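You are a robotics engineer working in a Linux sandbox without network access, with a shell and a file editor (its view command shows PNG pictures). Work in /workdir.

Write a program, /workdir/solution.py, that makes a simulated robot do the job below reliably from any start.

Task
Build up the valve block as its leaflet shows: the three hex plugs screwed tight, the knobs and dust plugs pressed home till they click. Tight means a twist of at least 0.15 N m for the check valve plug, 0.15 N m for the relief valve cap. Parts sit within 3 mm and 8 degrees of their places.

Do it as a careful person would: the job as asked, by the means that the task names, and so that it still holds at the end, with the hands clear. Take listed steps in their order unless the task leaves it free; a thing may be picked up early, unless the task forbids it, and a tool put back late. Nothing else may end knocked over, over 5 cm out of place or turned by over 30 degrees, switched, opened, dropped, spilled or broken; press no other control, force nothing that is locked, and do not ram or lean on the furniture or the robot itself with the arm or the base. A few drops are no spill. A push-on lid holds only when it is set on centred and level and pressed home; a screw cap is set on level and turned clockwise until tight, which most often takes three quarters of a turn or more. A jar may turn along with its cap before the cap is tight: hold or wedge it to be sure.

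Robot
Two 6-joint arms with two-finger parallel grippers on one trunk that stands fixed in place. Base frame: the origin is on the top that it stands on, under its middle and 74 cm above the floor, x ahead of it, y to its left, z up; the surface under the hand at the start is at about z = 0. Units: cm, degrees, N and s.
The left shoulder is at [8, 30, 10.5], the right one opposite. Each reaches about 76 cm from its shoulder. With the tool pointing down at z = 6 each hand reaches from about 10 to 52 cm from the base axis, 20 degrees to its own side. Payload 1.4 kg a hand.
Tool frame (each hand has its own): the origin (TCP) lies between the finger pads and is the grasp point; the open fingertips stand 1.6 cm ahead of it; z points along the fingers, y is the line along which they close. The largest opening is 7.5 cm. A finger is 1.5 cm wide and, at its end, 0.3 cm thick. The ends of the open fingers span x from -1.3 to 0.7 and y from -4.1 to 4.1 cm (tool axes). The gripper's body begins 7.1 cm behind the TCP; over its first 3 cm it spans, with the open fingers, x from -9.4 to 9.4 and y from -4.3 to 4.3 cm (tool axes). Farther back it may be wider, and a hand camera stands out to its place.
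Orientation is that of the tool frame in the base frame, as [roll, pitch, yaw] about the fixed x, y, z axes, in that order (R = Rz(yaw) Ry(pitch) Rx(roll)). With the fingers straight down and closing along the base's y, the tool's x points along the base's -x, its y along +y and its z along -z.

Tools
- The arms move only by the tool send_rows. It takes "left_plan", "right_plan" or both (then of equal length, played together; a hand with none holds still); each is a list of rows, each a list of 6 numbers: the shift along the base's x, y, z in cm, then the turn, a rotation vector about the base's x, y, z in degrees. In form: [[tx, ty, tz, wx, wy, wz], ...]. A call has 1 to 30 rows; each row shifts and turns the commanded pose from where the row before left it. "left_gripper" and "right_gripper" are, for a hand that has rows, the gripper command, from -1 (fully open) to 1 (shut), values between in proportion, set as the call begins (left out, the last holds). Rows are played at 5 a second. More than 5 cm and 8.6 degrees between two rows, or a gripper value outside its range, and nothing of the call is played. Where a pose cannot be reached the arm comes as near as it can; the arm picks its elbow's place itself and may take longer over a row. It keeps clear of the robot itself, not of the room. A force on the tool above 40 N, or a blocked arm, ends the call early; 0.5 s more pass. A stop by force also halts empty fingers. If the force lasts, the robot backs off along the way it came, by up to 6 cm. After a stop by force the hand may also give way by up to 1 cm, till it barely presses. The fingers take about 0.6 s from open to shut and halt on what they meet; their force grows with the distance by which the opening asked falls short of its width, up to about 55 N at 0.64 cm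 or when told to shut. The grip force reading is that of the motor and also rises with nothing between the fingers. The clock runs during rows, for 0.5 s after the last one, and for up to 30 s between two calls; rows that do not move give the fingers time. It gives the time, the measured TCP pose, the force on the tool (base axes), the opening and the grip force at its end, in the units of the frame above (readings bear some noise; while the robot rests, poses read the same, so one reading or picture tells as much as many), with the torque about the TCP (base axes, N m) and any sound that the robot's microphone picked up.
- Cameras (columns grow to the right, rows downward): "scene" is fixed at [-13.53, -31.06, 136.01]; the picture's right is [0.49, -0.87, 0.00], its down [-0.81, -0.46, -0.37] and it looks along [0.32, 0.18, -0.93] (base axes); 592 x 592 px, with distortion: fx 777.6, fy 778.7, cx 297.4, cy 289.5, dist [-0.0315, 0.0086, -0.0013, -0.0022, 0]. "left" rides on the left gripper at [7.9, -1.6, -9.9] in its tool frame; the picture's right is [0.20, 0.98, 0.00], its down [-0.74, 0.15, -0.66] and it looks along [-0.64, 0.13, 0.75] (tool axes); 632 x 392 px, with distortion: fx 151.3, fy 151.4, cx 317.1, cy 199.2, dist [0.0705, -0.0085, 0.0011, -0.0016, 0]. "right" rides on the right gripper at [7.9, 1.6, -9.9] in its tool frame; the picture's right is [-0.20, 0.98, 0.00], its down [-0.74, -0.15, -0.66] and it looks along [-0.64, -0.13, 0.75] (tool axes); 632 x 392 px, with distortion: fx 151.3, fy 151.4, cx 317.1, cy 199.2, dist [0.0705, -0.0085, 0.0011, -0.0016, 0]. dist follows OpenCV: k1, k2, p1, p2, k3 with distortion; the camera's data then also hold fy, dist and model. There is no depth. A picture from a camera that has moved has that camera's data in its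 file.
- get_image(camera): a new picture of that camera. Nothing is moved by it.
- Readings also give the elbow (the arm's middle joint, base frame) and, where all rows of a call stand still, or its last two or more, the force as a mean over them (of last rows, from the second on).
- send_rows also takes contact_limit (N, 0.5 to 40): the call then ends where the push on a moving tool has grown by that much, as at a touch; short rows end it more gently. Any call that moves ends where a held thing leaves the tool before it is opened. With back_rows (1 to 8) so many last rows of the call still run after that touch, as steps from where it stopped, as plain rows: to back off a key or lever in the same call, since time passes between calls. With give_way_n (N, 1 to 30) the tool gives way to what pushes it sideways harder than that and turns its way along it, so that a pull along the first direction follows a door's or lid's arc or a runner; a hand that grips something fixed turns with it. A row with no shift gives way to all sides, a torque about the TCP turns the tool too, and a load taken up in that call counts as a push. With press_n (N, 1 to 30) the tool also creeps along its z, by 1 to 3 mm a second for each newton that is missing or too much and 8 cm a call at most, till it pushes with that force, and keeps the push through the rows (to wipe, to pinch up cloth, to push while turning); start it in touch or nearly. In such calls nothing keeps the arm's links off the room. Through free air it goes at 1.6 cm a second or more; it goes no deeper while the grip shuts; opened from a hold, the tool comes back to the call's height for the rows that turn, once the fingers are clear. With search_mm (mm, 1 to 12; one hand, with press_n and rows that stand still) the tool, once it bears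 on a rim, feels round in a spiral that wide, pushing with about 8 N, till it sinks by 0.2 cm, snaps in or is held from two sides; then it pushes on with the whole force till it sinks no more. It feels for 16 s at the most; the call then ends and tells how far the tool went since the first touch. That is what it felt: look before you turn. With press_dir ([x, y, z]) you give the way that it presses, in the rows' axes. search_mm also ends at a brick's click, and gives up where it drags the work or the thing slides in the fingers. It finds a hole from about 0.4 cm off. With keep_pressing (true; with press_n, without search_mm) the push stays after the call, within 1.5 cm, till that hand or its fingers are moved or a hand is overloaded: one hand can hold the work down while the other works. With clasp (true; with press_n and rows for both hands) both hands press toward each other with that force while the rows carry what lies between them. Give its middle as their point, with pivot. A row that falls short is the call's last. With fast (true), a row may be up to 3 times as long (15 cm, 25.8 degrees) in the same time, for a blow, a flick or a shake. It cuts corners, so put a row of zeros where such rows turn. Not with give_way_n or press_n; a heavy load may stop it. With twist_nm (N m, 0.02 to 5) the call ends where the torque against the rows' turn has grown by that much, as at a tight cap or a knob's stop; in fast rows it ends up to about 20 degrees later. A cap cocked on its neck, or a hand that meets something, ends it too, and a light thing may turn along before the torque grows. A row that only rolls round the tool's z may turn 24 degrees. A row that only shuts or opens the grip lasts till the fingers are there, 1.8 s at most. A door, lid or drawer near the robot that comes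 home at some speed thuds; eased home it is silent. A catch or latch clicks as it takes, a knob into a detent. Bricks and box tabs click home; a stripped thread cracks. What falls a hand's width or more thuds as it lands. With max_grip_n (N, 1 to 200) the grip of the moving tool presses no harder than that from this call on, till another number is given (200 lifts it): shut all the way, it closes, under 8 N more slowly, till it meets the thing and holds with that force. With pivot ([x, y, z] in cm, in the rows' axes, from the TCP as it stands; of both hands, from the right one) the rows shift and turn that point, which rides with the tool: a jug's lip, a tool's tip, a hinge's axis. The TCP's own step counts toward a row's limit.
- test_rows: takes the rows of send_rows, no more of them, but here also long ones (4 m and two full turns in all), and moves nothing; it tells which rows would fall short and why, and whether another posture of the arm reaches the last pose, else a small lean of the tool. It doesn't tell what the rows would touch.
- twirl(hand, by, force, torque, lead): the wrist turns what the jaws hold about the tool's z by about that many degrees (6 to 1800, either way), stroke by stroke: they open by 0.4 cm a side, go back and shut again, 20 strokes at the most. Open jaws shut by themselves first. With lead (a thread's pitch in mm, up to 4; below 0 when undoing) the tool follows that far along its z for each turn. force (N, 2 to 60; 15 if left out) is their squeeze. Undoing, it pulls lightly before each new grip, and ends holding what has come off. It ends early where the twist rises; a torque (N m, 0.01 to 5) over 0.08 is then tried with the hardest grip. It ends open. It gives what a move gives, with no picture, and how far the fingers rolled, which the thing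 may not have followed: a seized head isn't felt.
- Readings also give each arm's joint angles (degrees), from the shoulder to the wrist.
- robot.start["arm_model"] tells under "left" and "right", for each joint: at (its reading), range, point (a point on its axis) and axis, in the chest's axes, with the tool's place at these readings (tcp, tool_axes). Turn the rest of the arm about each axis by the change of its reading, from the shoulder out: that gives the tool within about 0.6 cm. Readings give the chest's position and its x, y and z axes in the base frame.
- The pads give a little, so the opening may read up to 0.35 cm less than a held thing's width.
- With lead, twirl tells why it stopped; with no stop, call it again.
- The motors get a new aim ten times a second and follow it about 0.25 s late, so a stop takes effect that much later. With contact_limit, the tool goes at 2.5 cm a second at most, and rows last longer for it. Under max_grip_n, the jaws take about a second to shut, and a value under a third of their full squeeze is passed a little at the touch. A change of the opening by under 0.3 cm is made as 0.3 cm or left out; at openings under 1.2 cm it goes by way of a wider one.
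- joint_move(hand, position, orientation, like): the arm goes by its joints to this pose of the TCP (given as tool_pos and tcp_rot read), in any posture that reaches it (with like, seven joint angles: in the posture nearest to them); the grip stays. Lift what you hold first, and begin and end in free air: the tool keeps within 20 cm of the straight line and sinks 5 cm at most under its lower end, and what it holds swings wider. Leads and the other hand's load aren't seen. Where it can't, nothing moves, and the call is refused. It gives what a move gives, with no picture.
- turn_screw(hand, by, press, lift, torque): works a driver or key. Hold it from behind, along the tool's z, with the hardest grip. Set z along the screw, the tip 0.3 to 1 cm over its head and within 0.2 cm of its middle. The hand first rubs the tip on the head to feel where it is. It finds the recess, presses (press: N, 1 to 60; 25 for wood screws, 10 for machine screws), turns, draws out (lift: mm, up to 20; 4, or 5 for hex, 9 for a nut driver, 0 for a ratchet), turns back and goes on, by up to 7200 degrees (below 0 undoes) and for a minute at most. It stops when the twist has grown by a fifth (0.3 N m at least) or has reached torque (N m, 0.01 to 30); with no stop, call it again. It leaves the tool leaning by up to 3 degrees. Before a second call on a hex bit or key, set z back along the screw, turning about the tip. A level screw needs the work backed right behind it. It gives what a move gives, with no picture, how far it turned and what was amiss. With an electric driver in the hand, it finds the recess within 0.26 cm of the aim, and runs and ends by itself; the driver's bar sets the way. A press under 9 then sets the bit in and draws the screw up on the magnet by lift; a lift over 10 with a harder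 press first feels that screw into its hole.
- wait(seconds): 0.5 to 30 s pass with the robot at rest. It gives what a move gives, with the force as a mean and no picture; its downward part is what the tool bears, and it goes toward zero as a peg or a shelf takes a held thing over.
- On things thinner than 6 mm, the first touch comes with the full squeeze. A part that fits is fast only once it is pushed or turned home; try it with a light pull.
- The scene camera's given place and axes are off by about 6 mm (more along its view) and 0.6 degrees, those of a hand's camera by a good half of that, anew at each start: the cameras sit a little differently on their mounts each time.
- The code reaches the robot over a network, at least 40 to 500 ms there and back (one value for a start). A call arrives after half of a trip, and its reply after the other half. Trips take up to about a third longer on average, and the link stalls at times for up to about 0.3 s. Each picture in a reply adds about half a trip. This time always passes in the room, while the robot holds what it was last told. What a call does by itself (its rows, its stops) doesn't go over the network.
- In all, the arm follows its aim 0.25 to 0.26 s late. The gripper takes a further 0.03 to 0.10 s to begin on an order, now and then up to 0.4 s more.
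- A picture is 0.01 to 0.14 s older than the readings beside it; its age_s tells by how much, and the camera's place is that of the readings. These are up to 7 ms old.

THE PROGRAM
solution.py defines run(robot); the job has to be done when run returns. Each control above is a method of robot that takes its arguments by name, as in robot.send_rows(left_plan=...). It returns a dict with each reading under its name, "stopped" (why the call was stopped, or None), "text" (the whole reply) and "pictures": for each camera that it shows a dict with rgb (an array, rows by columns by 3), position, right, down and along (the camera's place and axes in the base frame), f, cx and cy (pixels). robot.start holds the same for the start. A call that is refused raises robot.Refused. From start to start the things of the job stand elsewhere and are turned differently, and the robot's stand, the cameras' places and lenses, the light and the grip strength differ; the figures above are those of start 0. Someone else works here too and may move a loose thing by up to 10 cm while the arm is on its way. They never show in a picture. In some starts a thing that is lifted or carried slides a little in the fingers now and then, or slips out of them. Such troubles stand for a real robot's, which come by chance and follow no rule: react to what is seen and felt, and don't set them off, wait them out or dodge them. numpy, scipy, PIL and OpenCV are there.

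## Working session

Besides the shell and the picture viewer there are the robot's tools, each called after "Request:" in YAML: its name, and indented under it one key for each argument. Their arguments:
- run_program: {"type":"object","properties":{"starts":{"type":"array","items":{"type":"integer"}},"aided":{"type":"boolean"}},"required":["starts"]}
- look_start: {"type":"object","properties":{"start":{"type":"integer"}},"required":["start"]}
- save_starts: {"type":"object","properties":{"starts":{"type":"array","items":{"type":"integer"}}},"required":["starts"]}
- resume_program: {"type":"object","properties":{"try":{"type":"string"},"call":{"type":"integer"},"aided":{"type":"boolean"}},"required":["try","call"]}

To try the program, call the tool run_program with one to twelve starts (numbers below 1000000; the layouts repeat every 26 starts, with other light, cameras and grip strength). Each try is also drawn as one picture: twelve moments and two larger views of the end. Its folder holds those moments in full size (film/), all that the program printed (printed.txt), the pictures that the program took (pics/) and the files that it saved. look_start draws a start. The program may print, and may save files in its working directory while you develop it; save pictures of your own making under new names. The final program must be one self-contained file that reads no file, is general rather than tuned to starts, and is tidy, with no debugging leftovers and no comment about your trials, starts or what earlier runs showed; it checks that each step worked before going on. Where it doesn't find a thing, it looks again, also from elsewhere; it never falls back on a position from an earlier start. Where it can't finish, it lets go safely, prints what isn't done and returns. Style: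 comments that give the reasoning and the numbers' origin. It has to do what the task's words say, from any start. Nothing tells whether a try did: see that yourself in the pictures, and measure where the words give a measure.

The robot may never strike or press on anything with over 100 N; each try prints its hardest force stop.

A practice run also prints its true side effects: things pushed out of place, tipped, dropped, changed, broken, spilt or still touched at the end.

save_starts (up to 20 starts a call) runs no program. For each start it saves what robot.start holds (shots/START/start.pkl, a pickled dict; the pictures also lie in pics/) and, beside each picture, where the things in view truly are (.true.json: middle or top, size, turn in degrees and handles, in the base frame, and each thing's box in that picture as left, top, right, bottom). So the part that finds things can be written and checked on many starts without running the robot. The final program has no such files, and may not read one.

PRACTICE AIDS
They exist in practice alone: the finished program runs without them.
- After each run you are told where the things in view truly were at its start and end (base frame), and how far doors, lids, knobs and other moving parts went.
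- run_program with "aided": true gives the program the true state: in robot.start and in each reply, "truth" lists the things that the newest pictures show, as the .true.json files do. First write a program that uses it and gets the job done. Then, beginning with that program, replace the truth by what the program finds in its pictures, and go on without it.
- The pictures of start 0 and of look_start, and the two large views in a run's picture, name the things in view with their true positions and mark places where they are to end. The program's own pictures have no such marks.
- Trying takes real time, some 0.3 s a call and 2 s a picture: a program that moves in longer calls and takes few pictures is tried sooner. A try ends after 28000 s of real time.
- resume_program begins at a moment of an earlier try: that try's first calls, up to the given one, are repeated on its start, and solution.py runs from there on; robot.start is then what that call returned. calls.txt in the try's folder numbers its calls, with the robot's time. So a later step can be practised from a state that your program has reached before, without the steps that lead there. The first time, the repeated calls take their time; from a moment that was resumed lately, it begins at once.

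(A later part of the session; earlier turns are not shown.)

```bash
cd /workdir; cat src/40_parts.py src/50_room.py
```

```text
# ---------------------------------------------------------------------------------------------
# The parts, and how they show in a picture
# ---------------------------------------------------------------------------------------------


def arc(radius, centre, low, high, steps=9):
    """Rings (height, radius) of a ball's zone between two latitudes."""
    angle = np.radians(np.linspace(low, high, steps))
    return list(zip(centre + radius * np.sin(angle), radius * np.cos(angle)))


def stack(*drums):
    """Cylinders (top, radius) that stand on each other."""
    feet = [0] + [top for top, _ in drums]
    return [[(foot, radius), (top, radius)] for foot, (top, radius) in zip(feet, drums)]


def coil(radius, length):
    return dict(pieces=stack((length, radius)), rests=(0, 90), reversible=True, waist=length / 2,
                hole=[(0, radius - 0.2), (length, radius - 0.2)], faint=0.35, squeeze=20)


def torus(radius):
    cord = arc(0.28, 0.28, -90, 90, 5)
    return dict(pieces=[[(z, radius - 0.3 + r) for z, r in cord]], rests=(0,), reversible=True,
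                hole=[(z, radius - 0.3 - r) for z, r in cord], waist=0.28, width=0.5, faint=0.3,
                least=0.28, squeeze=14)


class Kind:
    """A kind of part. All are round: convex pieces, each given by rings (height, radius).

    Heights count from the part's lower end as it is built in. rests are the tilts of its axis
    at which it can lie on a level surface. The pads take it at its waist; while it stands, the
    fingertips go down to its hem, if it has one, as what is below that goes into the block.
    faint is the share of its silhouette that may fail to show its colour, and least the match
    with a picture from which it counts as seen where it is expected.
    """

    def __init__(self, name, colour, count, pieces, rests, waist, hem=None, hole=(),
                 reversible=False, faint=0.5, least=0.1, squeeze=30, width=None):
        self.name, self.colour, self.count = name, colour, count
        self.pieces = [np.array(piece, float) for piece in pieces]
        self.rings = np.vstack(self.pieces)
        self.hole = np.array(hole, float)
        self.length, self.radius = self.rings.max(0)
        self.rests, self.reversible, self.faint, self.least = rests, reversible, faint, least
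        self.waist, self.hem, self.squeeze = waist, hem, squeeze
        self.width = width or 2 * max(np.interp(waist, *piece.T, left=0, right=0)
                                      for piece in self.pieces)

    def depth(self, axis):
        """How far the part reaches below its middle when its axis points that way."""
        rise = np.asarray(axis)[..., 2:]
        return ((self.length / 2 - self.rings[:, 0]) * rise
                + self.rings[:, 1] * np.sqrt(np.maximum(1 - rise ** 2, 0))).max(-1)

    def resting_axes(self):
        axes = []
        for tilt in np.radians(self.rests):
            count = 1 if np.sin(tilt) < 0.01 else 12
            around = circle(count)[:6 if self.reversible else None]
            axes += list(np.sin(tilt) * around + np.cos(tilt) * UP)
        return axes


BALL = Kind("steel ball", "steel", 2, [arc(0.95, 0.95, -90, 90)], (0,), 0.95, faint=0.35)
POPPET = Kind("relief poppet", "yellow", 1, [[(0, 0.55), (0.6, 1.15), (1.8, 1.15)]],
              (0, 46, 90, 180), 1.2, 0.95)
CHECK_SPRING = Kind("check spring", "yellow", 2, hem=1.3, **coil(0.9, 2.0))
RELIEF_SPRING = Kind("relief spring", "red", 1, hem=1.5, **coil(1.1, 2.7))
CHECK_RING = Kind("check valve o-ring", "rubber", 2, **torus(1.65))
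RELIEF_RING = Kind("relief valve o-ring", "green", 1, **torus(1.85))
CHECK_PLUG = Kind("check valve plug", "steel", 2, stack((1.3, 0.95), (1.5, 1.8), (2.7, 1.45)),
                  (0, 55, 109, 180), 2.1, 1.75, faint=0.4)
RELIEF_CAP = Kind("relief valve cap", "yellow", 1, stack((1.3, 1.15), (1.5, 2.0), (3.2, 1.65)),
                  (0, 55, 103, 180), 2.4, 1.95)
RETURN_SPRING = Kind("return spring", "blue", 2, hem=1.15, **coil(0.7, 2.2))
SPOOL = Kind("valve spool", "steel", 2,
             stack((1.1, 0.78), (1.7, 0.45), (2.6, 0.78), (3.2, 0.45), (4.2, 0.78), (4.8, 0.45),
                   (6.55, 0.78), (7.7, 0.36)), (90,), 5.5, 4.6, faint=0.3, least=0.06)
KNOB = Kind("spool knob", "black", 2, [arc(1.4, 1.1, -52, 90)], (0,), 1.1, squeeze=50)
DUST_PLUGS = {
    colour: Kind(f"{colour} dust plug", colour, 1, stack((1.0, 0.72), (1.2, 1.2), (2.3, 0.84)),
                 (0, 64, 108, 180), 1.8, 1.45, squeeze=40)
    for colour in PORTS}
KINDS = [BALL, POPPET, CHECK_SPRING, RELIEF_SPRING, CHECK_RING, RELIEF_RING, CHECK_PLUG, RELIEF_CAP,
         RETURN_SPRING, SPOOL, KNOB, *DUST_PLUGS.values()]
RINGS = (CHECK_RING, RELIEF_RING)


def across(axis):
    """Two unit vectors square to an axis and to each other."""
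    first = unit(np.cross(axis, [1.0, 0, 0] if abs(axis[0]) < 0.8 else [0, 1.0, 0]))
    return np.array([first, np.cross(axis, first)])


def tilt_of(axis):
    return np.degrees(np.arccos(np.clip(np.asarray(axis)[..., 2], -1, 1)))


class Part:
    """A part by its middle and its axis, in the base frame or, while held, in the tool frame."""

    ROUND = circle(20)[:, :2]

    def __init__(self, kind, centre, axis=UP):
        self.kind = kind
        self.centre, self.axis = np.array(centre, float), unit(np.array(axis, float))
        # What the pictures said of it: the views, its score in them and the share of a full one.
        self.views, self.gain, self.match = [], 0.0, 0.0
        self.doubtful = False  # another pose would fit them nearly as well
        self.perched = False  # in a hole or on a peg, which fixes its height and its axis

    @property
    def seen(self):
        return self.match > self.kind.least

    def at(self, height):
        """The point of its axis at that height above its lower end."""
        return self.centre + (np.asarray(height)[..., None] - self.kind.length / 2) * self.axis

    @property
    def foot(self):
        """The height of its lowest point."""
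        return self.centre[2] - self.kind.depth(self.axis)

    def points(self, rings):
        spokes = self.ROUND @ across(self.axis)
        return self.at(rings[:, 0])[:, None] + rings[:, 1, None, None] * spokes

    def posed(self, origin, axes):
        return Part(self.kind, origin + axes @ self.centre, axes @ self.axis)

    def seen_from(self, origin, axes):
        return self.posed(-axes.T @ origin, axes.T)

    def tip(self, axis):
        """Turns it about its waist."""
        self.centre = self.at(self.kind.waist) + (self.kind.length / 2 - self.kind.waist) * axis
        self.axis = axis

    def rods(self):
        return [(self.at((piece[0, 0] + piece[-1, 0]) / 2), self.axis, piece[:, 1].max(),
                 (piece[-1, 0] - piece[0, 0]) / 2) for piece in self.kind.pieces]

    def balls(self):
        radius = min(self.kind.radius, self.kind.length / 2)
        heights = np.linspace(radius, self.kind.length - radius, 2 + int(self.kind.length / 2))
        centres = self.at(heights)
        if self.kind in RINGS:
            centres = self.points(np.array([[radius, self.kind.radius - radius]]))[0, ::2]
        return np.c_[centres, np.full(len(centres), radius)]


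def ramp(value, low, high):
    return np.clip((value - low) / (high - low), 0, 1)


def grown(image, size):
    return cv2.dilate(image, cv2.getStructuringElement(cv2.MORPH_ELLIPSE, (size, size)))


def log_colours(rgb):
    """Red over green, green over blue, and brightness, as logarithms."""
    red, green, blue = cv2.split(np.log(cv2.GaussianBlur(np.float32(rgb), (0, 0), 0.6) + 6))
    return cv2.merge([red - green, green - blue, green])


def surroundings(image):
    """The median over some 50 pixels of an image with values from 0 to 5.6."""
    coarse = cv2.resize(image * 45, None, fx=0.25, fy=0.25, interpolation=cv2.INTER_AREA)
    median = cv2.medianBlur(np.clip(coarse + 0.5, 0, 255).astype(np.uint8), 13)
    return cv2.resize(median.astype(np.float32), image.shape[::-1]) / 45


def colour_map(view, colour):
    """How surely each pixel has that colour, from 0 to 1.

    Hues count from the bench's brown in the same camera, which takes out the colour cast.
    Against that brown, wood is 0.1 yellower and anything grey has 0.45 less of both ratios.
    """
    if "maps" not in view.cache:
        warm, sunny, light = cv2.split(log_colours(view.rgb) - np.float32([*view.arm.tint, 0]))

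        def trimmed(hue, excess):
            """A blurred edge lies where a channel's excess, not its ratio, is down to half."""
            excess = np.maximum(excess, 0) * np.exp(light)
            return grown(hue, 5) * ramp(excess / (grown(excess, 5) + 1), 0.2, 0.6)

        yellow = trimmed(ramp(sunny - 0.8 * warm, 0.25, 0.55) * ramp(warm, -0.35, -0.2),
                         0.9 - np.exp(-sunny))
        maps = dict(red=trimmed(ramp(warm, 0.2, 0.5), np.exp(warm) - 1.05),
                    blue=trimmed(ramp(-sunny, 0.4, 0.65), np.exp(-sunny) - 1),
                    green=trimmed(np.minimum(ramp(-warm, 0.1, 0.35), ramp(sunny, -0.05, 0.1))
                                  * (1 - yellow), 1 - np.exp(warm)), yellow=yellow)
        # The fringe of a blue or green part passes through grey.
        plain = 1 - grown(np.maximum(maps["blue"], maps["green"]), 7)
        pale = -warm - sunny
        sheen = np.clip(surroundings(pale + 2) - 2, -0.05, 0.14)
        grey = ramp(pale - 0.8 * sheen, 0.06, 0.28) * plain
        lighter = light - surroundings(light)
        dark = ramp(-lighter, 0.3, 0.8) * plain * ramp(pale, -0.3, -0.05)
        groove = cv2.morphologyEx(light, cv2.MORPH_BLACKHAT, np.ones((9, 9), np.uint8))
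        maps.update(black=np.maximum(grey * (1 - ramp(lighter, 0.1, 0.5)), dark),
                    rubber=np.maximum(ramp(groove, 0.15, 0.5) * plain * ramp(pale, -0.3, -0.1), dark),
                    steel=grey * ramp(lighter, -0.8, -0.4),
                    pale=ramp(pale, 0.08, 0.25), wood=ramp(sunny, -0.02, 0.12))
        view.cache["maps"] = {name: np.uint8(255 * values) for name, values in maps.items()}
    return view.cache["maps"][colour] / np.float32(255)


def slopes(image):
    """Squared slopes of an image, over all its channels: with the angle doubled, and in size."""
    x, y = (np.atleast_3d(cv2.Sobel(image, cv2.CV_32F, *way, scale=1 / 8))
            for way in ((1, 0), (0, 1)))
    return (x * x - y * y).sum(2), 2 * (x * y).sum(2), (x * x + y * y).sum(2)


class Patch:
    """A small, straight-on, undistorted cut of a view round a point, to hold parts against.

    A part scores by its colour inside its silhouette and by edges along its outlines.
    """

    SLACK = 11  # cells by which a part is shifted about
    BAND = 0.5  # a cm of outline counts as much as this many square cm of colour

    def __init__(self, view, centre, half, step):
        self.view, self.step = view, step
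        self.range = norm(centre - view.eye)
        self.ray = (centre - view.eye) / self.range
        self.plane = across(self.ray)
        self.half = int(half / step) + self.SLACK
        grid = np.arange(-self.half, self.half + 1) * step
        self.points = centre + np.stack(np.meshgrid(grid, grid), -1) @ self.plane
        self.pixels = view.pixel(self.points).astype(np.float32)
        self.known = view.holds(self.points, 1).astype(np.float32)
        self.evidence = {}

    def cut(self, image):
        return cv2.remap(image, self.pixels, None, cv2.INTER_LINEAR,
                         borderMode=cv2.BORDER_REPLICATE)

    def project(self, points):
        way = points - self.view.eye
        scale = self.range / self.step / (way @ self.ray)
        return (way @ self.plane.T) * scale[..., None] + self.half

    def canvas(self):
        """A blank sheet three times as fine as the patch."""
        return np.zeros(3 * np.array(self.known.shape), np.uint8)

    def corners(self, points):
        """Points on a canvas, as OpenCV takes them."""
        return np.round((self.project(points) * 3 + 1) * 16).astype(np.int32)

    def paint(self, canvas, points, shade):
        hull = cv2.convexHull(self.corners(points).reshape(-1, 2))
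        return cv2.fillConvexPoly(canvas, hull, shade, cv2.LINE_8, 4)

    def shrunk(self, canvas):
        return cv2.resize(canvas, self.known.shape, interpolation=cv2.INTER_AREA) / np.float32(100)

    def drawing(self, part):
        """A part with its sides at 1 and the end faces that show at 2."""
        kind, canvas = part.kind, self.canvas()
        order = 1 if part.axis @ self.ray < 0 else -1
        for piece in kind.pieces[::order]:
            points = part.points(piece)[::order]
            self.paint(canvas, points, 100)
            if len(piece) < 5:  # the other pieces are rounded
                self.paint(canvas, points[-1], 200)
        if len(kind.hole):
            points = part.points(kind.hole)[::order]
            self.paint(canvas, points[-1], 100)
            canvas *= np.maximum.reduce([self.paint(np.ones_like(canvas), ring, 0)
                                         for ring in points])
        return self.shrunk(canvas)

    def gleam(self, part):
        """Where polished steel looks grey as it mirrors the room above, and not the brown bench."""
        canvas = self.canvas()
        for piece in part.kind.pieces[::1 if part.axis @ self.ray < 0 else -1]:
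            points = part.points(np.vstack([piece[0] * [1, 0], piece, piece[-1] * [1, 0]]))
            beside = np.roll(points, -1, 1)
            facets = np.stack([points[:-1], beside[:-1], beside[1:], points[1:]], 2).reshape(-1, 4, 3)
            normals = unit(np.cross(facets[:, 2] - facets[:, 0], facets[:, 3] - facets[:, 1]))
            facing = normals @ self.ray
            lit = (facing < 0) & ((self.ray - 2 * facing[:, None] * normals) @ self.view.up > 0.1)
            self.paint(canvas, points, 0)
            for facet in self.corners(facets[lit]):
                cv2.fillConvexPoly(canvas, facet, 100, cv2.LINE_8, 4)
        return self.shrunk(canvas)

    def hide(self, part):
        self.known *= 1 - grown(np.minimum(self.drawing(part), 1), 5)

    def clues(self, kind):
        """What each cell adds if it is inside the part, or on an outline that runs either way."""
        if "edges" not in self.evidence:
            along, slant, size = slopes(log_colours(self.cut(self.view.rgb)))
            scale = grown(size, 5) + (0.35 * self.step) ** 2
            sure = 1 - grown(1 - self.known, 3)
            self.evidence["edges"] = [along / scale * sure, slant / scale * sure, -0.15 * sure]
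        if kind not in self.evidence:
            share = (self.cut(colour_map(self.view, kind.colour)) - kind.faint) * self.known
            self.evidence[kind] = cv2.merge([share] + self.evidence["edges"]) * self.step ** 2
        return self.evidence[kind]

    def scores(self, part):
        """The part's score at each shift by whole cells, and the most that it could score."""
        kind = part.kind
        drawing = self.drawing(part)
        coloured = self.gleam(part) if kind.colour == "steel" else drawing
        along, slant, size = slopes(cv2.GaussianBlur(drawing, (0, 0), 0.5))
        weight = self.BAND / self.step * np.minimum(np.sqrt(size), 0.4) / (size + 1e-6)
        shape = cv2.merge([np.minimum(coloured, 1), along * weight, slant * weight, size * weight])
        inner = slice(self.SLACK, -self.SLACK)
        most = (shape * self.known[..., None]).sum((0, 1)) @ [1 - kind.faint, 0, 0, 0.5]
        return (cv2.matchTemplate(self.clues(kind), shape[inner, inner], cv2.TM_CCORR),
                most * self.step ** 2)


def best_place(patches, part, shifts):
    """The part, moved by that one of the shifts at which it scores best in all patches."""
    total, most = np.zeros(len(shifts)), 1e-3
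    for patch in patches:
        scores, full = patch.scores(part)
        if len(patches) > 1:  # views from far apart agree only to about 0.2 cm
            scores = (scores + 2 * grown(scores, 5)) / 3
        moves = patch.project(part.centre + shifts) - patch.project(part.centre) + patch.SLACK
        total += map_coordinates(scores, moves.T[::-1], order=3, mode="nearest")
        most += full
    found = Part(part.kind, part.centre + shifts[total.argmax()], part.axis)
    found.views = [patch.view for patch in patches]
    found.gain, found.match = total.max() / len(patches), total.max() / most
    return found


def square(half, step):
    """Level shifts that fill a square."""
    steps = np.arange(-half, half + step / 2, step)
    return np.array([[x, y, 0] for x in steps for y in steps])
# ---------------------------------------------------------------------------------------------
# What the hands must keep clear of, and ways round it
# ---------------------------------------------------------------------------------------------

TRAY_TOP = 1.8
TRAY_HALF = np.array([11.0, 9.0, TRAY_TOP])
KIT_HALF = np.array([12.1, 11.6, TRAY_TOP])  # the tray of another kit, which stands to the left
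FOOT_HALF = np.array([2.1, BLOCK_HALF[1] + 2.6, 0.8])  # the block's two feet


def length(first, second):
    """Roughly how many cm the hand sweeps between two postures."""
    return norm((first - second) * [0.6, 0.6, 0.5, 0.3, 0.3, 0.15])


def box_distance(points, centre, axes, half):
    beyond = np.abs((points - centre) @ axes) - half
    return norm(np.maximum(beyond, 0)) + np.minimum(beyond.max(-1), 0)


def rod_distance(points, centre, axis, radius, half):
    along = (points - centre) @ axis
    aside = norm(points - centre - along[..., None] * axis) - radius
    along = np.abs(along) - half
    return (np.hypot(np.maximum(aside, 0), np.maximum(along, 0))
            + np.minimum(np.maximum(aside, along), 0))


def meets_box(eye, rays, reach, centre, axes, half):
    """Which rays from the eye enter a box within that reach."""
    rays, eye = rays @ axes, (eye - centre) @ axes
    ends = np.stack([-half - eye, half - eye], -2) / np.where(rays == 0, 1e-9, rays)[..., None, :]
    enter, leave = ends.min(-2).max(-1), ends.max(-2).min(-1)
    return (enter < leave) & (leave > 0) & (enter < reach)


class Room:
    """The bench with all that stands on it, as boxes and rods."""

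    def __init__(self, arms):
        self.arms = arms
        self.block = None
        self.trays = []  # (centre, axes, half sizes)
        self.kit, self.pegs = [], []
        self.parts, self.fitted = [], []  # the loose parts, and those built in
        self.surveyed = False
        # Until the leaflet is found, it is taken to be as near as it could stand.
        self.leaflets = [self.board(43.0, 0.0, 0.0, 120.0)]
        self.random = np.random.default_rng(0)

    @staticmethod
    def board(x, y, heading, half_width):
        """A leaflet on its stand, by the middle of its foot. It leans back by 18 degrees."""
        axes = turn([0, 0, heading]) @ turn([0, 18, 0])
        half = np.array([5.0, half_width, 20.0])
        return np.array([x, y, 0]) + axes @ [half[0], 0, half[2] - 4], axes, half

    def boxes(self):
        boxes = self.trays + self.kit + self.leaflets
        if not self.surveyed:  # nothing on the bench is taller than a spool in its tray
            boxes = boxes + [(np.zeros(3), np.eye(3), np.array([99, 199, 8.3]))]
        if self.block is not None:
            middle, axes = self.block.origin, self.block.axes
            boxes = boxes + [
                (middle * [1, 1, 0], axes, np.r_[BLOCK_HALF, TOP]),
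                (middle * [1, 1, 0], axes, FOOT_HALF),
                (middle + [0, -69, 0], np.eye(3), np.array([99, 20, 99])),  # the bench's end wall
                (middle + [-58, -60, 0], np.eye(3), np.array([20, 20, 99]))]  # its corner behind
        return boxes

    def level(self, point):
        """The height of what a part at that place (any stack) stands on."""
        flat = np.asarray(point) * [1, 1, 0]
        return np.max([np.zeros(flat.shape[:-1])] + [
            half[2] * (box_distance(flat, centre, axes, half) < 0)
            for centre, axes, half in self.boxes() if half[2] < 8], axis=0)

    def unclear(self, view, points, level, grey=False):
        """Where a view cannot tell about parts that stand on that level.

        That is where something is in front, and for grey parts also where grey things are behind.
        """
        way = points - view.eye
        reach, rays = norm(way), unit(way)
        if grey:
            reach = np.maximum(reach, (level - view.eye[2]) / np.minimum(rays[..., 2], -1e-3) + 0.3)
        unclear = lookup(view.hidden, view.pixel(points)) > 0
        plates = [(arm.base, np.eye(3), np.array([3.9, 10.3, 0.5])) for arm in self.arms]
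        for box in self.boxes() + plates:
            if box[2][2] > level + 0.1 and not (grey and any(box is tray for tray in self.trays)):
                unclear |= meets_box(view.eye, rays, reach, box[0], box[1], box[2] + 0.15 * grey)
        for tray in self.trays if grey and level < 1 else ():
            unclear |= meets_box(view.eye, rays, norm(way), *tray)
        for centre, radius in zip(*view.bulk):
            along = rays @ (centre - view.eye)
            unclear |= ((norm(centre - view.eye) ** 2 - along ** 2 < radius ** 2)
                        & (along > 0) & (along < reach + radius * grey))
        return unclear

    def tall(self):
        """The built-in parts that stand out of the block."""
        return [part for part in self.fitted if part.at(part.kind.length)[2] > TOP + 0.3]

    def rods(self, skip=()):
        rods = [(np.zeros(3), UP, 5.0, 4.5), (np.array([-1.0, 0, 0]), UP, 3.0, 60.0)]  # the mast
        rods += [(arm.base, UP, 5.0, 13.5) for arm in self.arms] + self.pegs
        for part in self.parts + self.fitted:
            if part not in skip:
                rods += part.rods()
        return rods

    def clearance(self, arm, joints, opening, load=None, skip=(), now=False):
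        """The least gap between the arm at these joint angles (any stack) and anything else.

        The leaflet, the wall and the robot itself are known less well and count as nearer.
        The other arm counts as folded away, unless the question is about now.
        """
        centres, radii = arm.balls(joints, opening, load)
        gap = centres[..., 2].copy()
        for box in self.boxes():
            gap = np.minimum(gap, box_distance(centres, *box) - (0.7 if box[2][2] > 15 else 0))
        low, high = centres.reshape(-1, 3).min(0) - 12, centres.reshape(-1, 3).max(0) + 12
        for rod in self.rods(skip):
            if (low[:2] < rod[0][:2]).all() and (rod[0][:2] < high[:2]).all():
                gap = np.minimum(gap, rod_distance(centres, *rod))
        gap = (gap - radii).min(-1)
        gap = np.minimum(gap, arm.own_gap(joints) + 0.4)
        points = arm.chain(joints)[2]
        # With the wrist over the arm's own foot, the least error swings the whole arm about.
        gap = np.minimum(gap, norm((points[..., 4, :] - arm.base)[..., :2]) - 8)
        for snag in arm.snags:
            gap = np.minimum(gap, length(joints, snag) / 2 - 1.5)
        for other in self.arms:
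            if other is not arm:
                for centre, radius in zip(*other.bulk(None if now else other.home)):
                    gap = np.minimum(gap, (norm(centres - centre) - radii - radius - 1.5).min(-1))
        return gap

    def route(self, arm, goal, opening, margin=1.5):
        """Joint angles to pass on the way to a goal.

        The shortest way through a net of random postures; a link is checked only once a
        shortest way uses it.
        """
        start = arm.joints

        def gaps(joints):
            return self.clearance(arm, joints, opening, arm.load, now=True)

        ends = gaps(np.array([start, goal]))

        def passable(first, second):
            count = int(length(first, second) / 1.2) + 2
            joints = first + np.linspace(0, 1, count)[:, None] * (second - first)
            # Near either end the arm may be as close to things as it is there.
            needed = np.minimum.reduce([np.full(count, margin)] + [
                gap - 0.15 + 0.12 * length(joints, end) for gap, end in zip(ends, (start, goal))])
            return (gaps(joints) >= needed).all()

        if passable(start, goal):
            return goal[None]
        for scatter in (0.6, 1.2, 2.0):
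            vias = start + self.random.uniform(-0.4, 1.4, (300, 1)).clip(0, 1) * (goal - start)
            vias = vias + self.random.normal(size=(300, 6)) * scatter * [8, 14, 14, 12, 8, 12]
            vias = np.clip(vias, *(arm.limits.T + arm.offsets + [[3], [-3]]))
            nodes = np.vstack([start, goal, vias[gaps(vias) > margin + 0.3][:70]])
            cost = length(nodes[:, None], nodes) + 4
            checked = np.zeros(cost.shape, bool)
            for _ in range(120):
                before = dijkstra(cost, indices=1, return_predecessors=True)[1]
                if before[0] < 0:
                    break
                way = [0]
                while way[-1] != 1:
                    way.append(before[way[-1]])
                for i, j in zip(way, way[1:]):
                    if not checked[i, j] and not passable(nodes[i], nodes[j]):
                        cost[i, j] = cost[j, i] = 0
                        break
                    checked[i, j] = checked[j, i] = True
                else:
                    return nodes[way[1:]]
        raise Trouble("there is no clear way")
```

```bash
cd /workdir; cat src/70_handle.py
```

```text
# ---------------------------------------------------------------------------------------------
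# Taking parts, standing them up and handing them on
# ---------------------------------------------------------------------------------------------

BITE = 0.45  # the fingertips end this far past the point at which they pinch
GIVE = 0.05  # by this much a light touch reads too deep
TILTS = np.array([0, 12, -12, 24, -24, 34, -34, 43])  # beyond these the hand meets the bench
HEADINGS = np.arange(0, 360, 10)

Grip = namedtuple("Grip", "arm point axes joints opening direct left")


def tips_beyond(axes, way):
    """How far the fingertips' corners reach that way, from the point at which they pinch."""
    corners = np.array([[x, 0, BITE + 0.15] for x in (FRONT, FINGER[0, 1])])
    return (corners @ transposed(axes) @ way).max(-1)


def grip_poses(part, floor, askew):
    """Tool poses that take a part, as [style, heading]; in a style it sits alike in the hand.

    An O-ring would fold if squeezed across, so it is taken by its cord, with the hand rolled
    to bring one finger under its outside. A lying part is taken across its axis, unless it is
    only to be drawn out of a corner, askew.
    """
    kind = part.kind
    if kind in RINGS:
        rolls = (25, -25) if part.perched else (0,)
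        axes = np.array([aimed(HEADINGS, tilt, roll) for tilt in (0, 14, -14, 26) for roll in rolls])
        side = np.resize([-1, 1], len(axes))[:, None, None]
        cord = part.centre + (kind.radius - 0.5) * side * unit(axes[..., 1] * [1, 1, 0])
        return cord - (TIP - 0.1) * axes[..., 2], axes
    headings = HEADINGS
    if abs(part.axis[2]) < 0.99 and not askew and kind is not KNOB:
        headings = np.degrees(np.arctan2(part.axis[1], part.axis[0])) + np.array([0, 180])
    axes = aimed(headings, TILTS[:, None])
    heights = np.full(axes.shape[:2], kind.length / 2 if askew else kind.waist)
    if kind.hem and not askew:
        heights = np.where(axes[..., 2] @ part.axis < 0.1, np.minimum(
            kind.hem + tips_beyond(axes, -part.axis), kind.length + 0.1), kind.length / 2)
    pinch = part.at(heights)
    pinch[..., 2] = np.maximum(pinch[..., 2], floor + 0.15 + tips_beyond(axes, -UP))
    return pinch - (TIP - BITE) * axes[..., 2], axes


def awkward(arm, joints):
    """A cost that prefers postures with the wrist near the middle of its range."""
    return np.abs(joints[..., 5]) / 100 + np.abs(joints[..., 4] - 90) / 60


class Handler(Bench):
    """Finds a part and ends up holding it upright in a hand that can bring it to its seat."""

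    def __init__(self, robot):
        super().__init__(robot)
        self.finder = Finder(self.room)
        self.failures = []  # the grips that did not work

    # -- planning

    def usable(self, arm, points, axes, opening, skip=(), rise=2.5, margin=3.0):
        """Joint angles at tool poses and straight above them, and the least gap on the way."""
        gaps, joints = np.full(len(points), -9.0), np.zeros((len(points), 2, 6))
        good = (axes[:, 2, 2] < -0.5) & (norm((points - arm.base)[:, :2]) < 62)
        if good.any():
            low, reached = arm.solve(points[good], axes[good], margin=margin)
            joints[good, 0] = low
            good[good] = reached
        if good.any():
            high, reached = arm.solve(points[good] + rise * UP, axes[good], joints[good, 0], margin)
            joints[good, 1] = high
            good[good] = reached
        if good.any():
            way = np.concatenate([joints[good], joints[good].mean(1, keepdims=True)], 1)
            gaps[good] = self.room.clearance(arm, way, opening, skip=skip).min(1)
        return joints, gaps

    def first_reachable(self, arm, joints, order):
        """The first of these pairs of postures that the robot lets the arm take."""
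        return next((i for i in order[:25] if arm.can_reach(joints[i, ::-1])), None)

    def put_poses(self, arm, held, seat, margin=3.0):
        """Tool axes and postures that hold a part over its seat, spun about it, best first."""
        tool = np.array([0.0, 1.0, 0.0])
        tool = unit(tool - (tool @ held.axis) * held.axis)
        axes = turn(np.outer(HEADINGS, UP)) @ np.array([np.cross(tool, held.axis), tool, held.axis])
        points = seat.point(seat.aim) - axes @ held.at(0)
        # The gaps are judged with the fingertips just clear of the block.
        lowest = (points[:, None] + fingertips(held.kind.width) @ transposed(axes))[..., 2].min()
        lift = max(TOP + 0.2 - lowest, 0)
        joints, gaps = self.usable(arm, points + lift * UP, axes, held.kind.width + 0.6, (),
                                   max(seat.rim, 0) + 2.0 - seat.aim - lift, margin)
        cost = awkward(arm, joints[:, 0]) + norm(joints[:, 1] - arm.joints) / 400
        cost -= np.minimum(gaps, 0.5)
        order = [i for i in cost.argsort() if gaps[i] > 0]
        return axes[order], joints[order]

    def plan_grip(self, part, seat, like=None):
        """The best way to take a part: straight to its seat, or else on to a free place."""
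        upright = part.axis[2] > 0.99
        for room, askew in ((1.3, False), (0.7, False), (0.7, True)):
            if askew and (upright or part.kind in (*RINGS, KNOB)):
                break
            width = part.kind.width if upright else 2 * part.kind.radius
            if askew:
                width = 2 * np.hypot(part.kind.radius, part.kind.length / 3)
            grip = self.best_grip(part, seat, width + room, askew, like)
            if grip is not None:
                return grip
        raise Trouble(f"there is no way to take the {part.kind.name}")

    def best_grip(self, part, seat, opening, askew, like):
        upright, options = part.axis[2] > 0.99, []
        ways = [part.axis] + [-part.axis] * (part.kind.reversible and not upright)
        for arm, axis in product(self.able, ways):
            posed = copy.copy(part)
            posed.axis = axis
            points, axes = grip_poses(posed, max(part.foot, self.room.level(part.centre)), askew)
            styles = np.repeat(np.arange(len(points)), points.shape[1])
            points, axes = points.reshape(-1, 3), axes.reshape(-1, 3, 3)
            keep = np.ones(len(points), bool)
            if like is not None:  # the hand is there already
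                keep = (norm(turn_of(axes @ like.axes.T)) < 11) & (arm is like.arm)
            points, axes, styles = points[keep], axes[keep], styles[keep]
            joints, gaps = self.usable(arm, points, axes, opening, [part])
            eyes = points + 2.5 * UP + axes @ arm.nominal_eye
            blind = meets_box(eyes, unit(part.centre - eyes), norm(part.centre - eyes),
                              self.block.origin * [1, 1, 0], self.block.axes,
                              np.r_[BLOCK_HALF, TOP] + 0.6) & (part.foot < TOP - 1)
            # The tilt that is left when the hand has tilted the other way as far as it can.
            left = tilt_of(apply(aimed(0, np.arange(-39, 46, 3)), (axis @ axes)[:, None])).min(1)
            cost = (tilt_of(-axes[..., 2]) / 15 + awkward(arm, joints[:, 0]) + 1.5 * blind
                    - 2 * np.minimum(gaps, 0.6) + norm(part.centre - arm.base) / 30
                    + (0 if upright else left / 4))
            for failed in self.failures:
                cost += 2.0 * ((norm(points - failed.point) < 1.5)
                               & (norm(turn_of(axes @ failed.axes.T)) < 25))
            # Where the bench itself is the nearest thing, the gap to the others is what counts.
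            cost -= 1.5 * np.minimum(self.usable(arm, points + 0.6 * UP, axes, opening, [part])[1], 1)
            options += [(cost[i], arm, posed, styles[i], points[i], axes[i], joints[i], left[i])
                        for i in np.flatnonzero(gaps > (0.01 if part.kind in RINGS else 0.1))]
        options.sort(key=lambda option: option[0])
        fits = {}
        for direct in (True, False) if upright or part.kind is SPOOL else (False,):
            asked = 0
            for _, arm, posed, style, point, axes, joints, left in options:
                if direct and (arm, style) not in fits:
                    puts = self.put_poses(arm, posed.seen_from(point, axes), seat, 4.5)[1]
                    fits[arm, style] = len(puts) > 1
                if (not direct or fits[arm, style]) and asked < 25:
                    asked += 1
                    if arm.can_reach(joints[::-1]):
                        part.axis = posed.axis
                        return Grip(arm, point, axes, joints, opening, direct, left)
        return None

    def free_places(self, giver, seat):
        """Places on the bench with room all round, best for the hand nearest to the seat."""
        x, y = np.meshgrid(np.arange(15, 45, 2.0), np.arange(-42, 43, 2.0) + self.block.origin[1])
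        places = np.c_[x.ravel(), y.ravel(), np.zeros(x.size)]
        room = np.min([box_distance(places + UP, *box) - 2 * (box[2][2] > 5)
                       for box in self.room.boxes()]
                      + [rod_distance(places + UP, *rod) for rod in self.room.rods()], axis=0)
        taker = min(self.able, key=lambda arm: norm(arm.base - seat.point(0)))
        cost = -np.minimum(room, 6) + norm(places - giver.pose()[0]) / 20
        for arm in (giver, taker):
            cost += np.maximum(np.abs(norm(places - arm.base) - 29) - 6, 0) * 0.6
        return places[[i for i in cost.argsort() if room[i] > 2.5]]

    # -- doing

    def touch(self, grip):
        """Feels for the bench or the tray near a grip. Gives how much higher the hand really is.

        Away from the block the arm's height is off by up to 1 cm. The fingers go down on either
        side of the part if there is room, or else on a free spot near it.
        """
        arm, opening, options = grip.arm, grip.opening + 0.8, []
        shifts = np.vstack([np.zeros(3)] + [radius * circle(12) for radius in (3.5, 5, 7, 10)])
        lean = np.degrees(np.cross(grip.axes[:, 2], -UP))
        for share in (0, 0.5):
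            axes = turn(share * lean) @ grip.axes
            tips = fingertips(opening) @ axes.T
            points = grip.point + TIP * (grip.axes - axes)[:, 2] + shifts
            levels = self.room.level(points[:, None, None] + tips[:, None] + 0.8 * circle(6))
            floors = levels.max((1, 2))
            points[:, 2] = floors + 0.7 - tips[:, 2].min()
            joints, gaps = self.usable(arm, points, np.tile(axes, (len(points), 1, 1)), opening)
            good = (gaps > 0.5) & (levels.min((1, 2)) == floors) & np.isin(floors, (0, TRAY_TOP))
            options += [(norm(shifts[i]) + 6 * share, floors[i], joints[i])
                        for i in np.flatnonzero(good)]
        options.sort(key=lambda option: option[0])
        i = self.first_reachable(arm, np.array([option[2] for option in options]),
                                 range(len(options)))
        if i is None:
            return 0.0
        detour, floor, joints = options[i]
        if detour:
            self.travel(arm, joints[1], opening, rest=1)
        arm.slide(*arm.pose(joints[0]), speed=6.0, opening=opening, free=False)
        felt = arm.feel(0.45, 2.0, firm=True)
        point, axes = felt or arm.pose()
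        error = floor - GIVE - (point + fingertips(arm.width) @ axes.T)[:, 2].min()
        if not felt or abs(error) > 1.3:
            raise Trouble("the fingers did not find the bench")
        arm.correct(error * UP)
        if detour:
            arm.rise(3.0)
            self.travel(arm, grip.joints[1], grip.opening, rest=1)
        return error

    def take(self, grip, part, view):
        """From above the part that a view has shown: down, shut, and up again with it."""
        arm, kind, planned = grip.arm, part.kind, part.centre
        ring = kind in RINGS
        if part.centre[2] < TOP - 1:
            ray = part.centre - view.eye  # seen from higher up, a part lies farther off
            part.centre = part.centre - self.touch(grip) * (view.arm is arm) * ray * [1, 1, 0] / ray[2]
        arm.slide(grip.point + part.centre - planned + 1.4 * UP, grip.axes, speed=6.0, rest=3,
                  opening=grip.opening)
        view = self.snap(arm)
        found = self.finder.locate([view], part, 0.8)
        if found.seen:
            part.centre = found.centre
        elif found.views and kind is not SPOOL:
            raise Trouble(f"the {kind.name} is no longer there")
        point = grip.point + part.centre - planned
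        stop = point + 0.5 * ring * UP  # the last bit presses on the O-ring's peg
        if arm.slide(stop, grip.axes, speed=4.0, rest=3):
            arm.settle(stop, grip.axes, 0.08, height=0.13)
        if norm(arm.miss(stop, grip.axes, TIP * UP)[0]) > 0.45:
            raise Trouble(f"something keeps the fingers from the {kind.name}")
        if ring:
            arm.slide(point, grip.axes, speed=2.0, rest=3, free=False)
        held = part.seen_from(*arm.pose())
        arm.shut(kind.squeeze)
        # The pads give by about 0.1 cm; a hexagon may be held by its corners.
        least, most = (0.25, 0.85) if ring else (kind.width - 0.4, 1.1 * kind.width + 0.1)
        if part.axis[2] < 0.99:
            least, most = 0.6 * kind.width, grip.opening - 0.2
        if not least < arm.width < most:
            width = arm.width
            arm.let_go(grip.opening)
            self.finder.blanks.append(part.centre)
            raise Trouble(f"the fingers shut to {width} cm, which is no {kind.name}")
        if kind is KNOB:  # the pads push a part to the middle, and a drum square to them
            held.centre[1] -= held.at(kind.waist)[1]
        elif not ring:
            held.centre[1], held.axis = 0, unit(held.axis * [1, 0, 1])
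        arm.load, arm.held_width = held, arm.width
        arm.slide(point + 2.3 * UP, grip.axes, speed=5.0, rest=3, free=False)
        self.finder.forget(part)
        if part.perched:
            self.finder.emptied.append(part.centre)
            self.room.pegs += [(part.centre - 0.5 * UP, UP, 1.3, 0.9)] * ring
        if kind not in (BALL, SPOOL):  # these mirror the fingers, and show where they are not
            arm.load = self.finder.in_hand(arm, self.snap(arm))
        arm.correct(-arm.local)

    def release(self, arm, opening=None, rise=2.5):
        arm.let_go(opening or arm.width + 0.7)
        arm.rise(rise)
        arm.correct(-arm.local)

    def rest_poses(self, arm, seat, tilt):
        """Tool poses that put the held part down at that tilt, with their costs.

        From 22 degrees a part rights itself. A knob that is not upright would roll back, so it
        is rested in one of the block's ports, which holds it at any tilt.
        """
        held, kind = arm.load, arm.load.kind
        axes = aimed(0, np.arange(-46, 50, 3.0))
        if kind in RINGS:
            side = unit(np.cross(held.axis, [1, 0, 0]))
            axes = np.array([[np.cross(side, held.axis), side, held.axis]])
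        miss = np.abs(tilt_of(axes @ held.axis) - tilt)
        keep = miss < (22 if tilt == 0 else miss.min() + 15 if kind is KNOB else 5)
        axes = (turn(np.outer(HEADINGS[::2], UP))[:, None] @ axes[keep]).reshape(-1, 3, 3)
        miss = np.tile(miss[keep], len(HEADINGS[::2]))
        if kind is KNOB and tilt:  # a ball of 1.4 cm in a hole of 1.03 cm
            places = np.array([place for place in self.block.point(list(PORTS.values()))
                               if all(norm(part.centre - place) > 3 for part in self.room.parts)])
            points = places[:, None] + 0.97 * UP - axes @ held.at(kind.waist)
        else:
            places = self.free_places(arm, seat)[:48:4]
            drop = np.maximum(kind.depth(axes @ held.axis) - (axes @ held.centre)[:, 2],
                              -(fingertips(arm.width + 0.7) @ transposed(axes))[..., 2].min(1))
            points = places[:, None] - (axes @ held.centre) * [1, 1, 0] + np.outer(drop + 0.03, UP)
        cost = np.maximum(miss, 2) / 3 + np.arange(len(places))[:, None] / 4
        return points.reshape(-1, 3), np.tile(axes, (len(places), 1, 1)), cost.ravel()

    def plan_rest(self, arm, seat):
        """Where to put the held part: upright, or else so that the next grip gets it further."""
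        held, kind = arm.load, arm.load.kind
        for tilt in (0, 1) if kind is KNOB else kind.rests:
            points, axes, cost = self.rest_poses(arm, seat, tilt)
            if not len(points):
                continue
            joints, gaps = self.usable(arm, points + 0.1 * UP, axes, arm.width + 1.2)
            cost += awkward(arm, joints[:, 0]) - np.minimum(arm.own_gap(joints[:, 0]), 3)
            cost += self.room.random.uniform(0, 2 if tilt else 0, len(cost))
            options = []
            for i in [i for i in cost.argsort() if gaps[i] > 0][:12]:
                part = held.posed(points[i], axes[i])
                if tilt == 0:
                    part = Part(kind, np.r_[part.centre[:2], kind.length / 2])
                try:
                    left = self.plan_grip(part, seat).left if tilt else 0
                except Trouble:
                    left = 180
                if arm.can_reach(joints[i, ::-1]):
                    options.append((left, points[i], axes[i], joints[i, 1], part))
                    if left < max(18, tilt_of(part.axis) - 72):
                        break
            if options:
                return min(options, key=lambda option: option[0])[1:]
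        raise Trouble(f"there is no place for the {kind.name}")

    def set_down(self, arm, seat):
        """Puts the held part on a free place, as upright as the hand can tilt it."""
        point, axes, above, part = self.plan_rest(arm, seat)
        part.perched = part.centre[2] > TOP
        self.travel(arm, above)
        if part.perched:
            self.align(arm, part.centre)
        arm.slide(point + 0.6 * UP, axes, speed=5.0, rest=3)
        if part.perched:
            arm.settle(point + 0.6 * UP, axes, 0.12)
        arm.feel(0.35, 2.0)
        arm.follow([arm.joints], free=False)  # takes the weight off it
        part.gain = part.match = 2.0
        self.finder.finds.append({part.kind: part})
        self.release(arm, arm.width + 1.2)
        self.finder.share_out()
        return part

    def take_stock(self, views=()):
        """Looks all over the bench for the furniture and for the loose parts."""
        views = [*views, *self.survey(views=views)]
        find_furniture(self.room, views)
        self.finder.finds = [find for find in self.finder.finds
                             if best_of(find).kind is KNOB or not best_of(find).perched]
        self.finder.share_out()
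        self.finder.look_in_trays(views, True)
        self.finder.discover(views)
        return views

    def search(self, kind, near=None):
        """Looks round a place, then all over the bench, till a missing part of that kind shows."""
        finder, missing = self.finder, self.finder.missing(kind)
        if not missing:
            return
        for radius in () if near is None else (13, 26):
            for view in self.survey(near, radius):
                finder.look_in_trays([view], False)
                finder.discover([view])
                if finder.missing(kind) < missing:
                    return
        views = self.take_stock()
        if finder.missing(kind) == missing:  # the block's holes and marks mislead, so it is last
            finder.discover(views, [TOP], [kind])

    def confirm(self, part, arm):
        """A fresh view of a part, if possible from where the hand is, and the part as it shows."""
        view = self.snap(arm)
        if not self.finder.shows(view, part):
            view = self.look_at(part)
        return view, self.finder.recheck(part, [view]) if self.finder.shows(view, part) else part

    def examine(self, part, views=()):
        """Looks at a part from three sides to tell how it lies, or where it has gone."""
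        views = list(views)
        while len(views) < 3:
            views.append(self.look_at(part, views))
        if self.finder.recheck(part, views) is None:
            self.finder.discover(views)

    def fetch(self, seat):
        """Gives the arm that holds the seat's part, upright and within reach of the seat."""
        kind, examined, spot = seat.kind, np.full(3, np.inf), None
        missing = min(self.finder.missing(kind), self.finder.loose[kind] - 1)
        for _ in range(24):
            if self.finder.missing(kind) > missing:
                self.search(kind, spot)
                missing = self.finder.missing(kind)
            parts = [part for part in self.room.parts if part.kind is kind]
            if not parts:
                break
            # Of a pair, the left one goes to the left seat.
            part = min(parts, key=lambda part: -part.centre[1] * seat.bore[1] if spot is None
                       else norm(part.centre - spot))
            spot = part.centre
            try:
                grip = self.plan_grip(part, seat)
            except Trouble:
                if norm(spot - examined) < 1.5:
                    self.finder.blanks.append(spot)
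                    raise
                self.examine(part)
                examined = spot
                continue
            self.travel(grip.arm, grip.joints[1], grip.opening)
            view, fresh = self.confirm(part, grip.arm)
            if fresh is None or fresh.kind is not kind:
                continue
            spot = fresh.centre
            if fresh.doubtful and norm(spot - examined) > 1.5:
                self.examine(fresh, [view])
                examined = spot
            elif (norm(spot - part.centre) < 1.2 and abs(fresh.axis @ part.axis) > 0.9
                  and abs(fresh.axis[2] - part.axis[2]) < 0.2):
                try:
                    grip = self.plan_grip(fresh, seat, grip)
                except Trouble:
                    continue
                if np.abs(grip.joints[1] - grip.arm.joints).max() > 4:
                    self.travel(grip.arm, grip.joints[1], grip.opening, rest=1)
                self.failures.append(grip)
                self.take(grip, fresh, view)
                self.failures.pop()
                if grip.direct:
                    return grip.arm
                spot, examined = self.set_down(grip.arm, seat).centre, np.full(3, np.inf)
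        raise Trouble(f"no {kind.name} could be taken")
```

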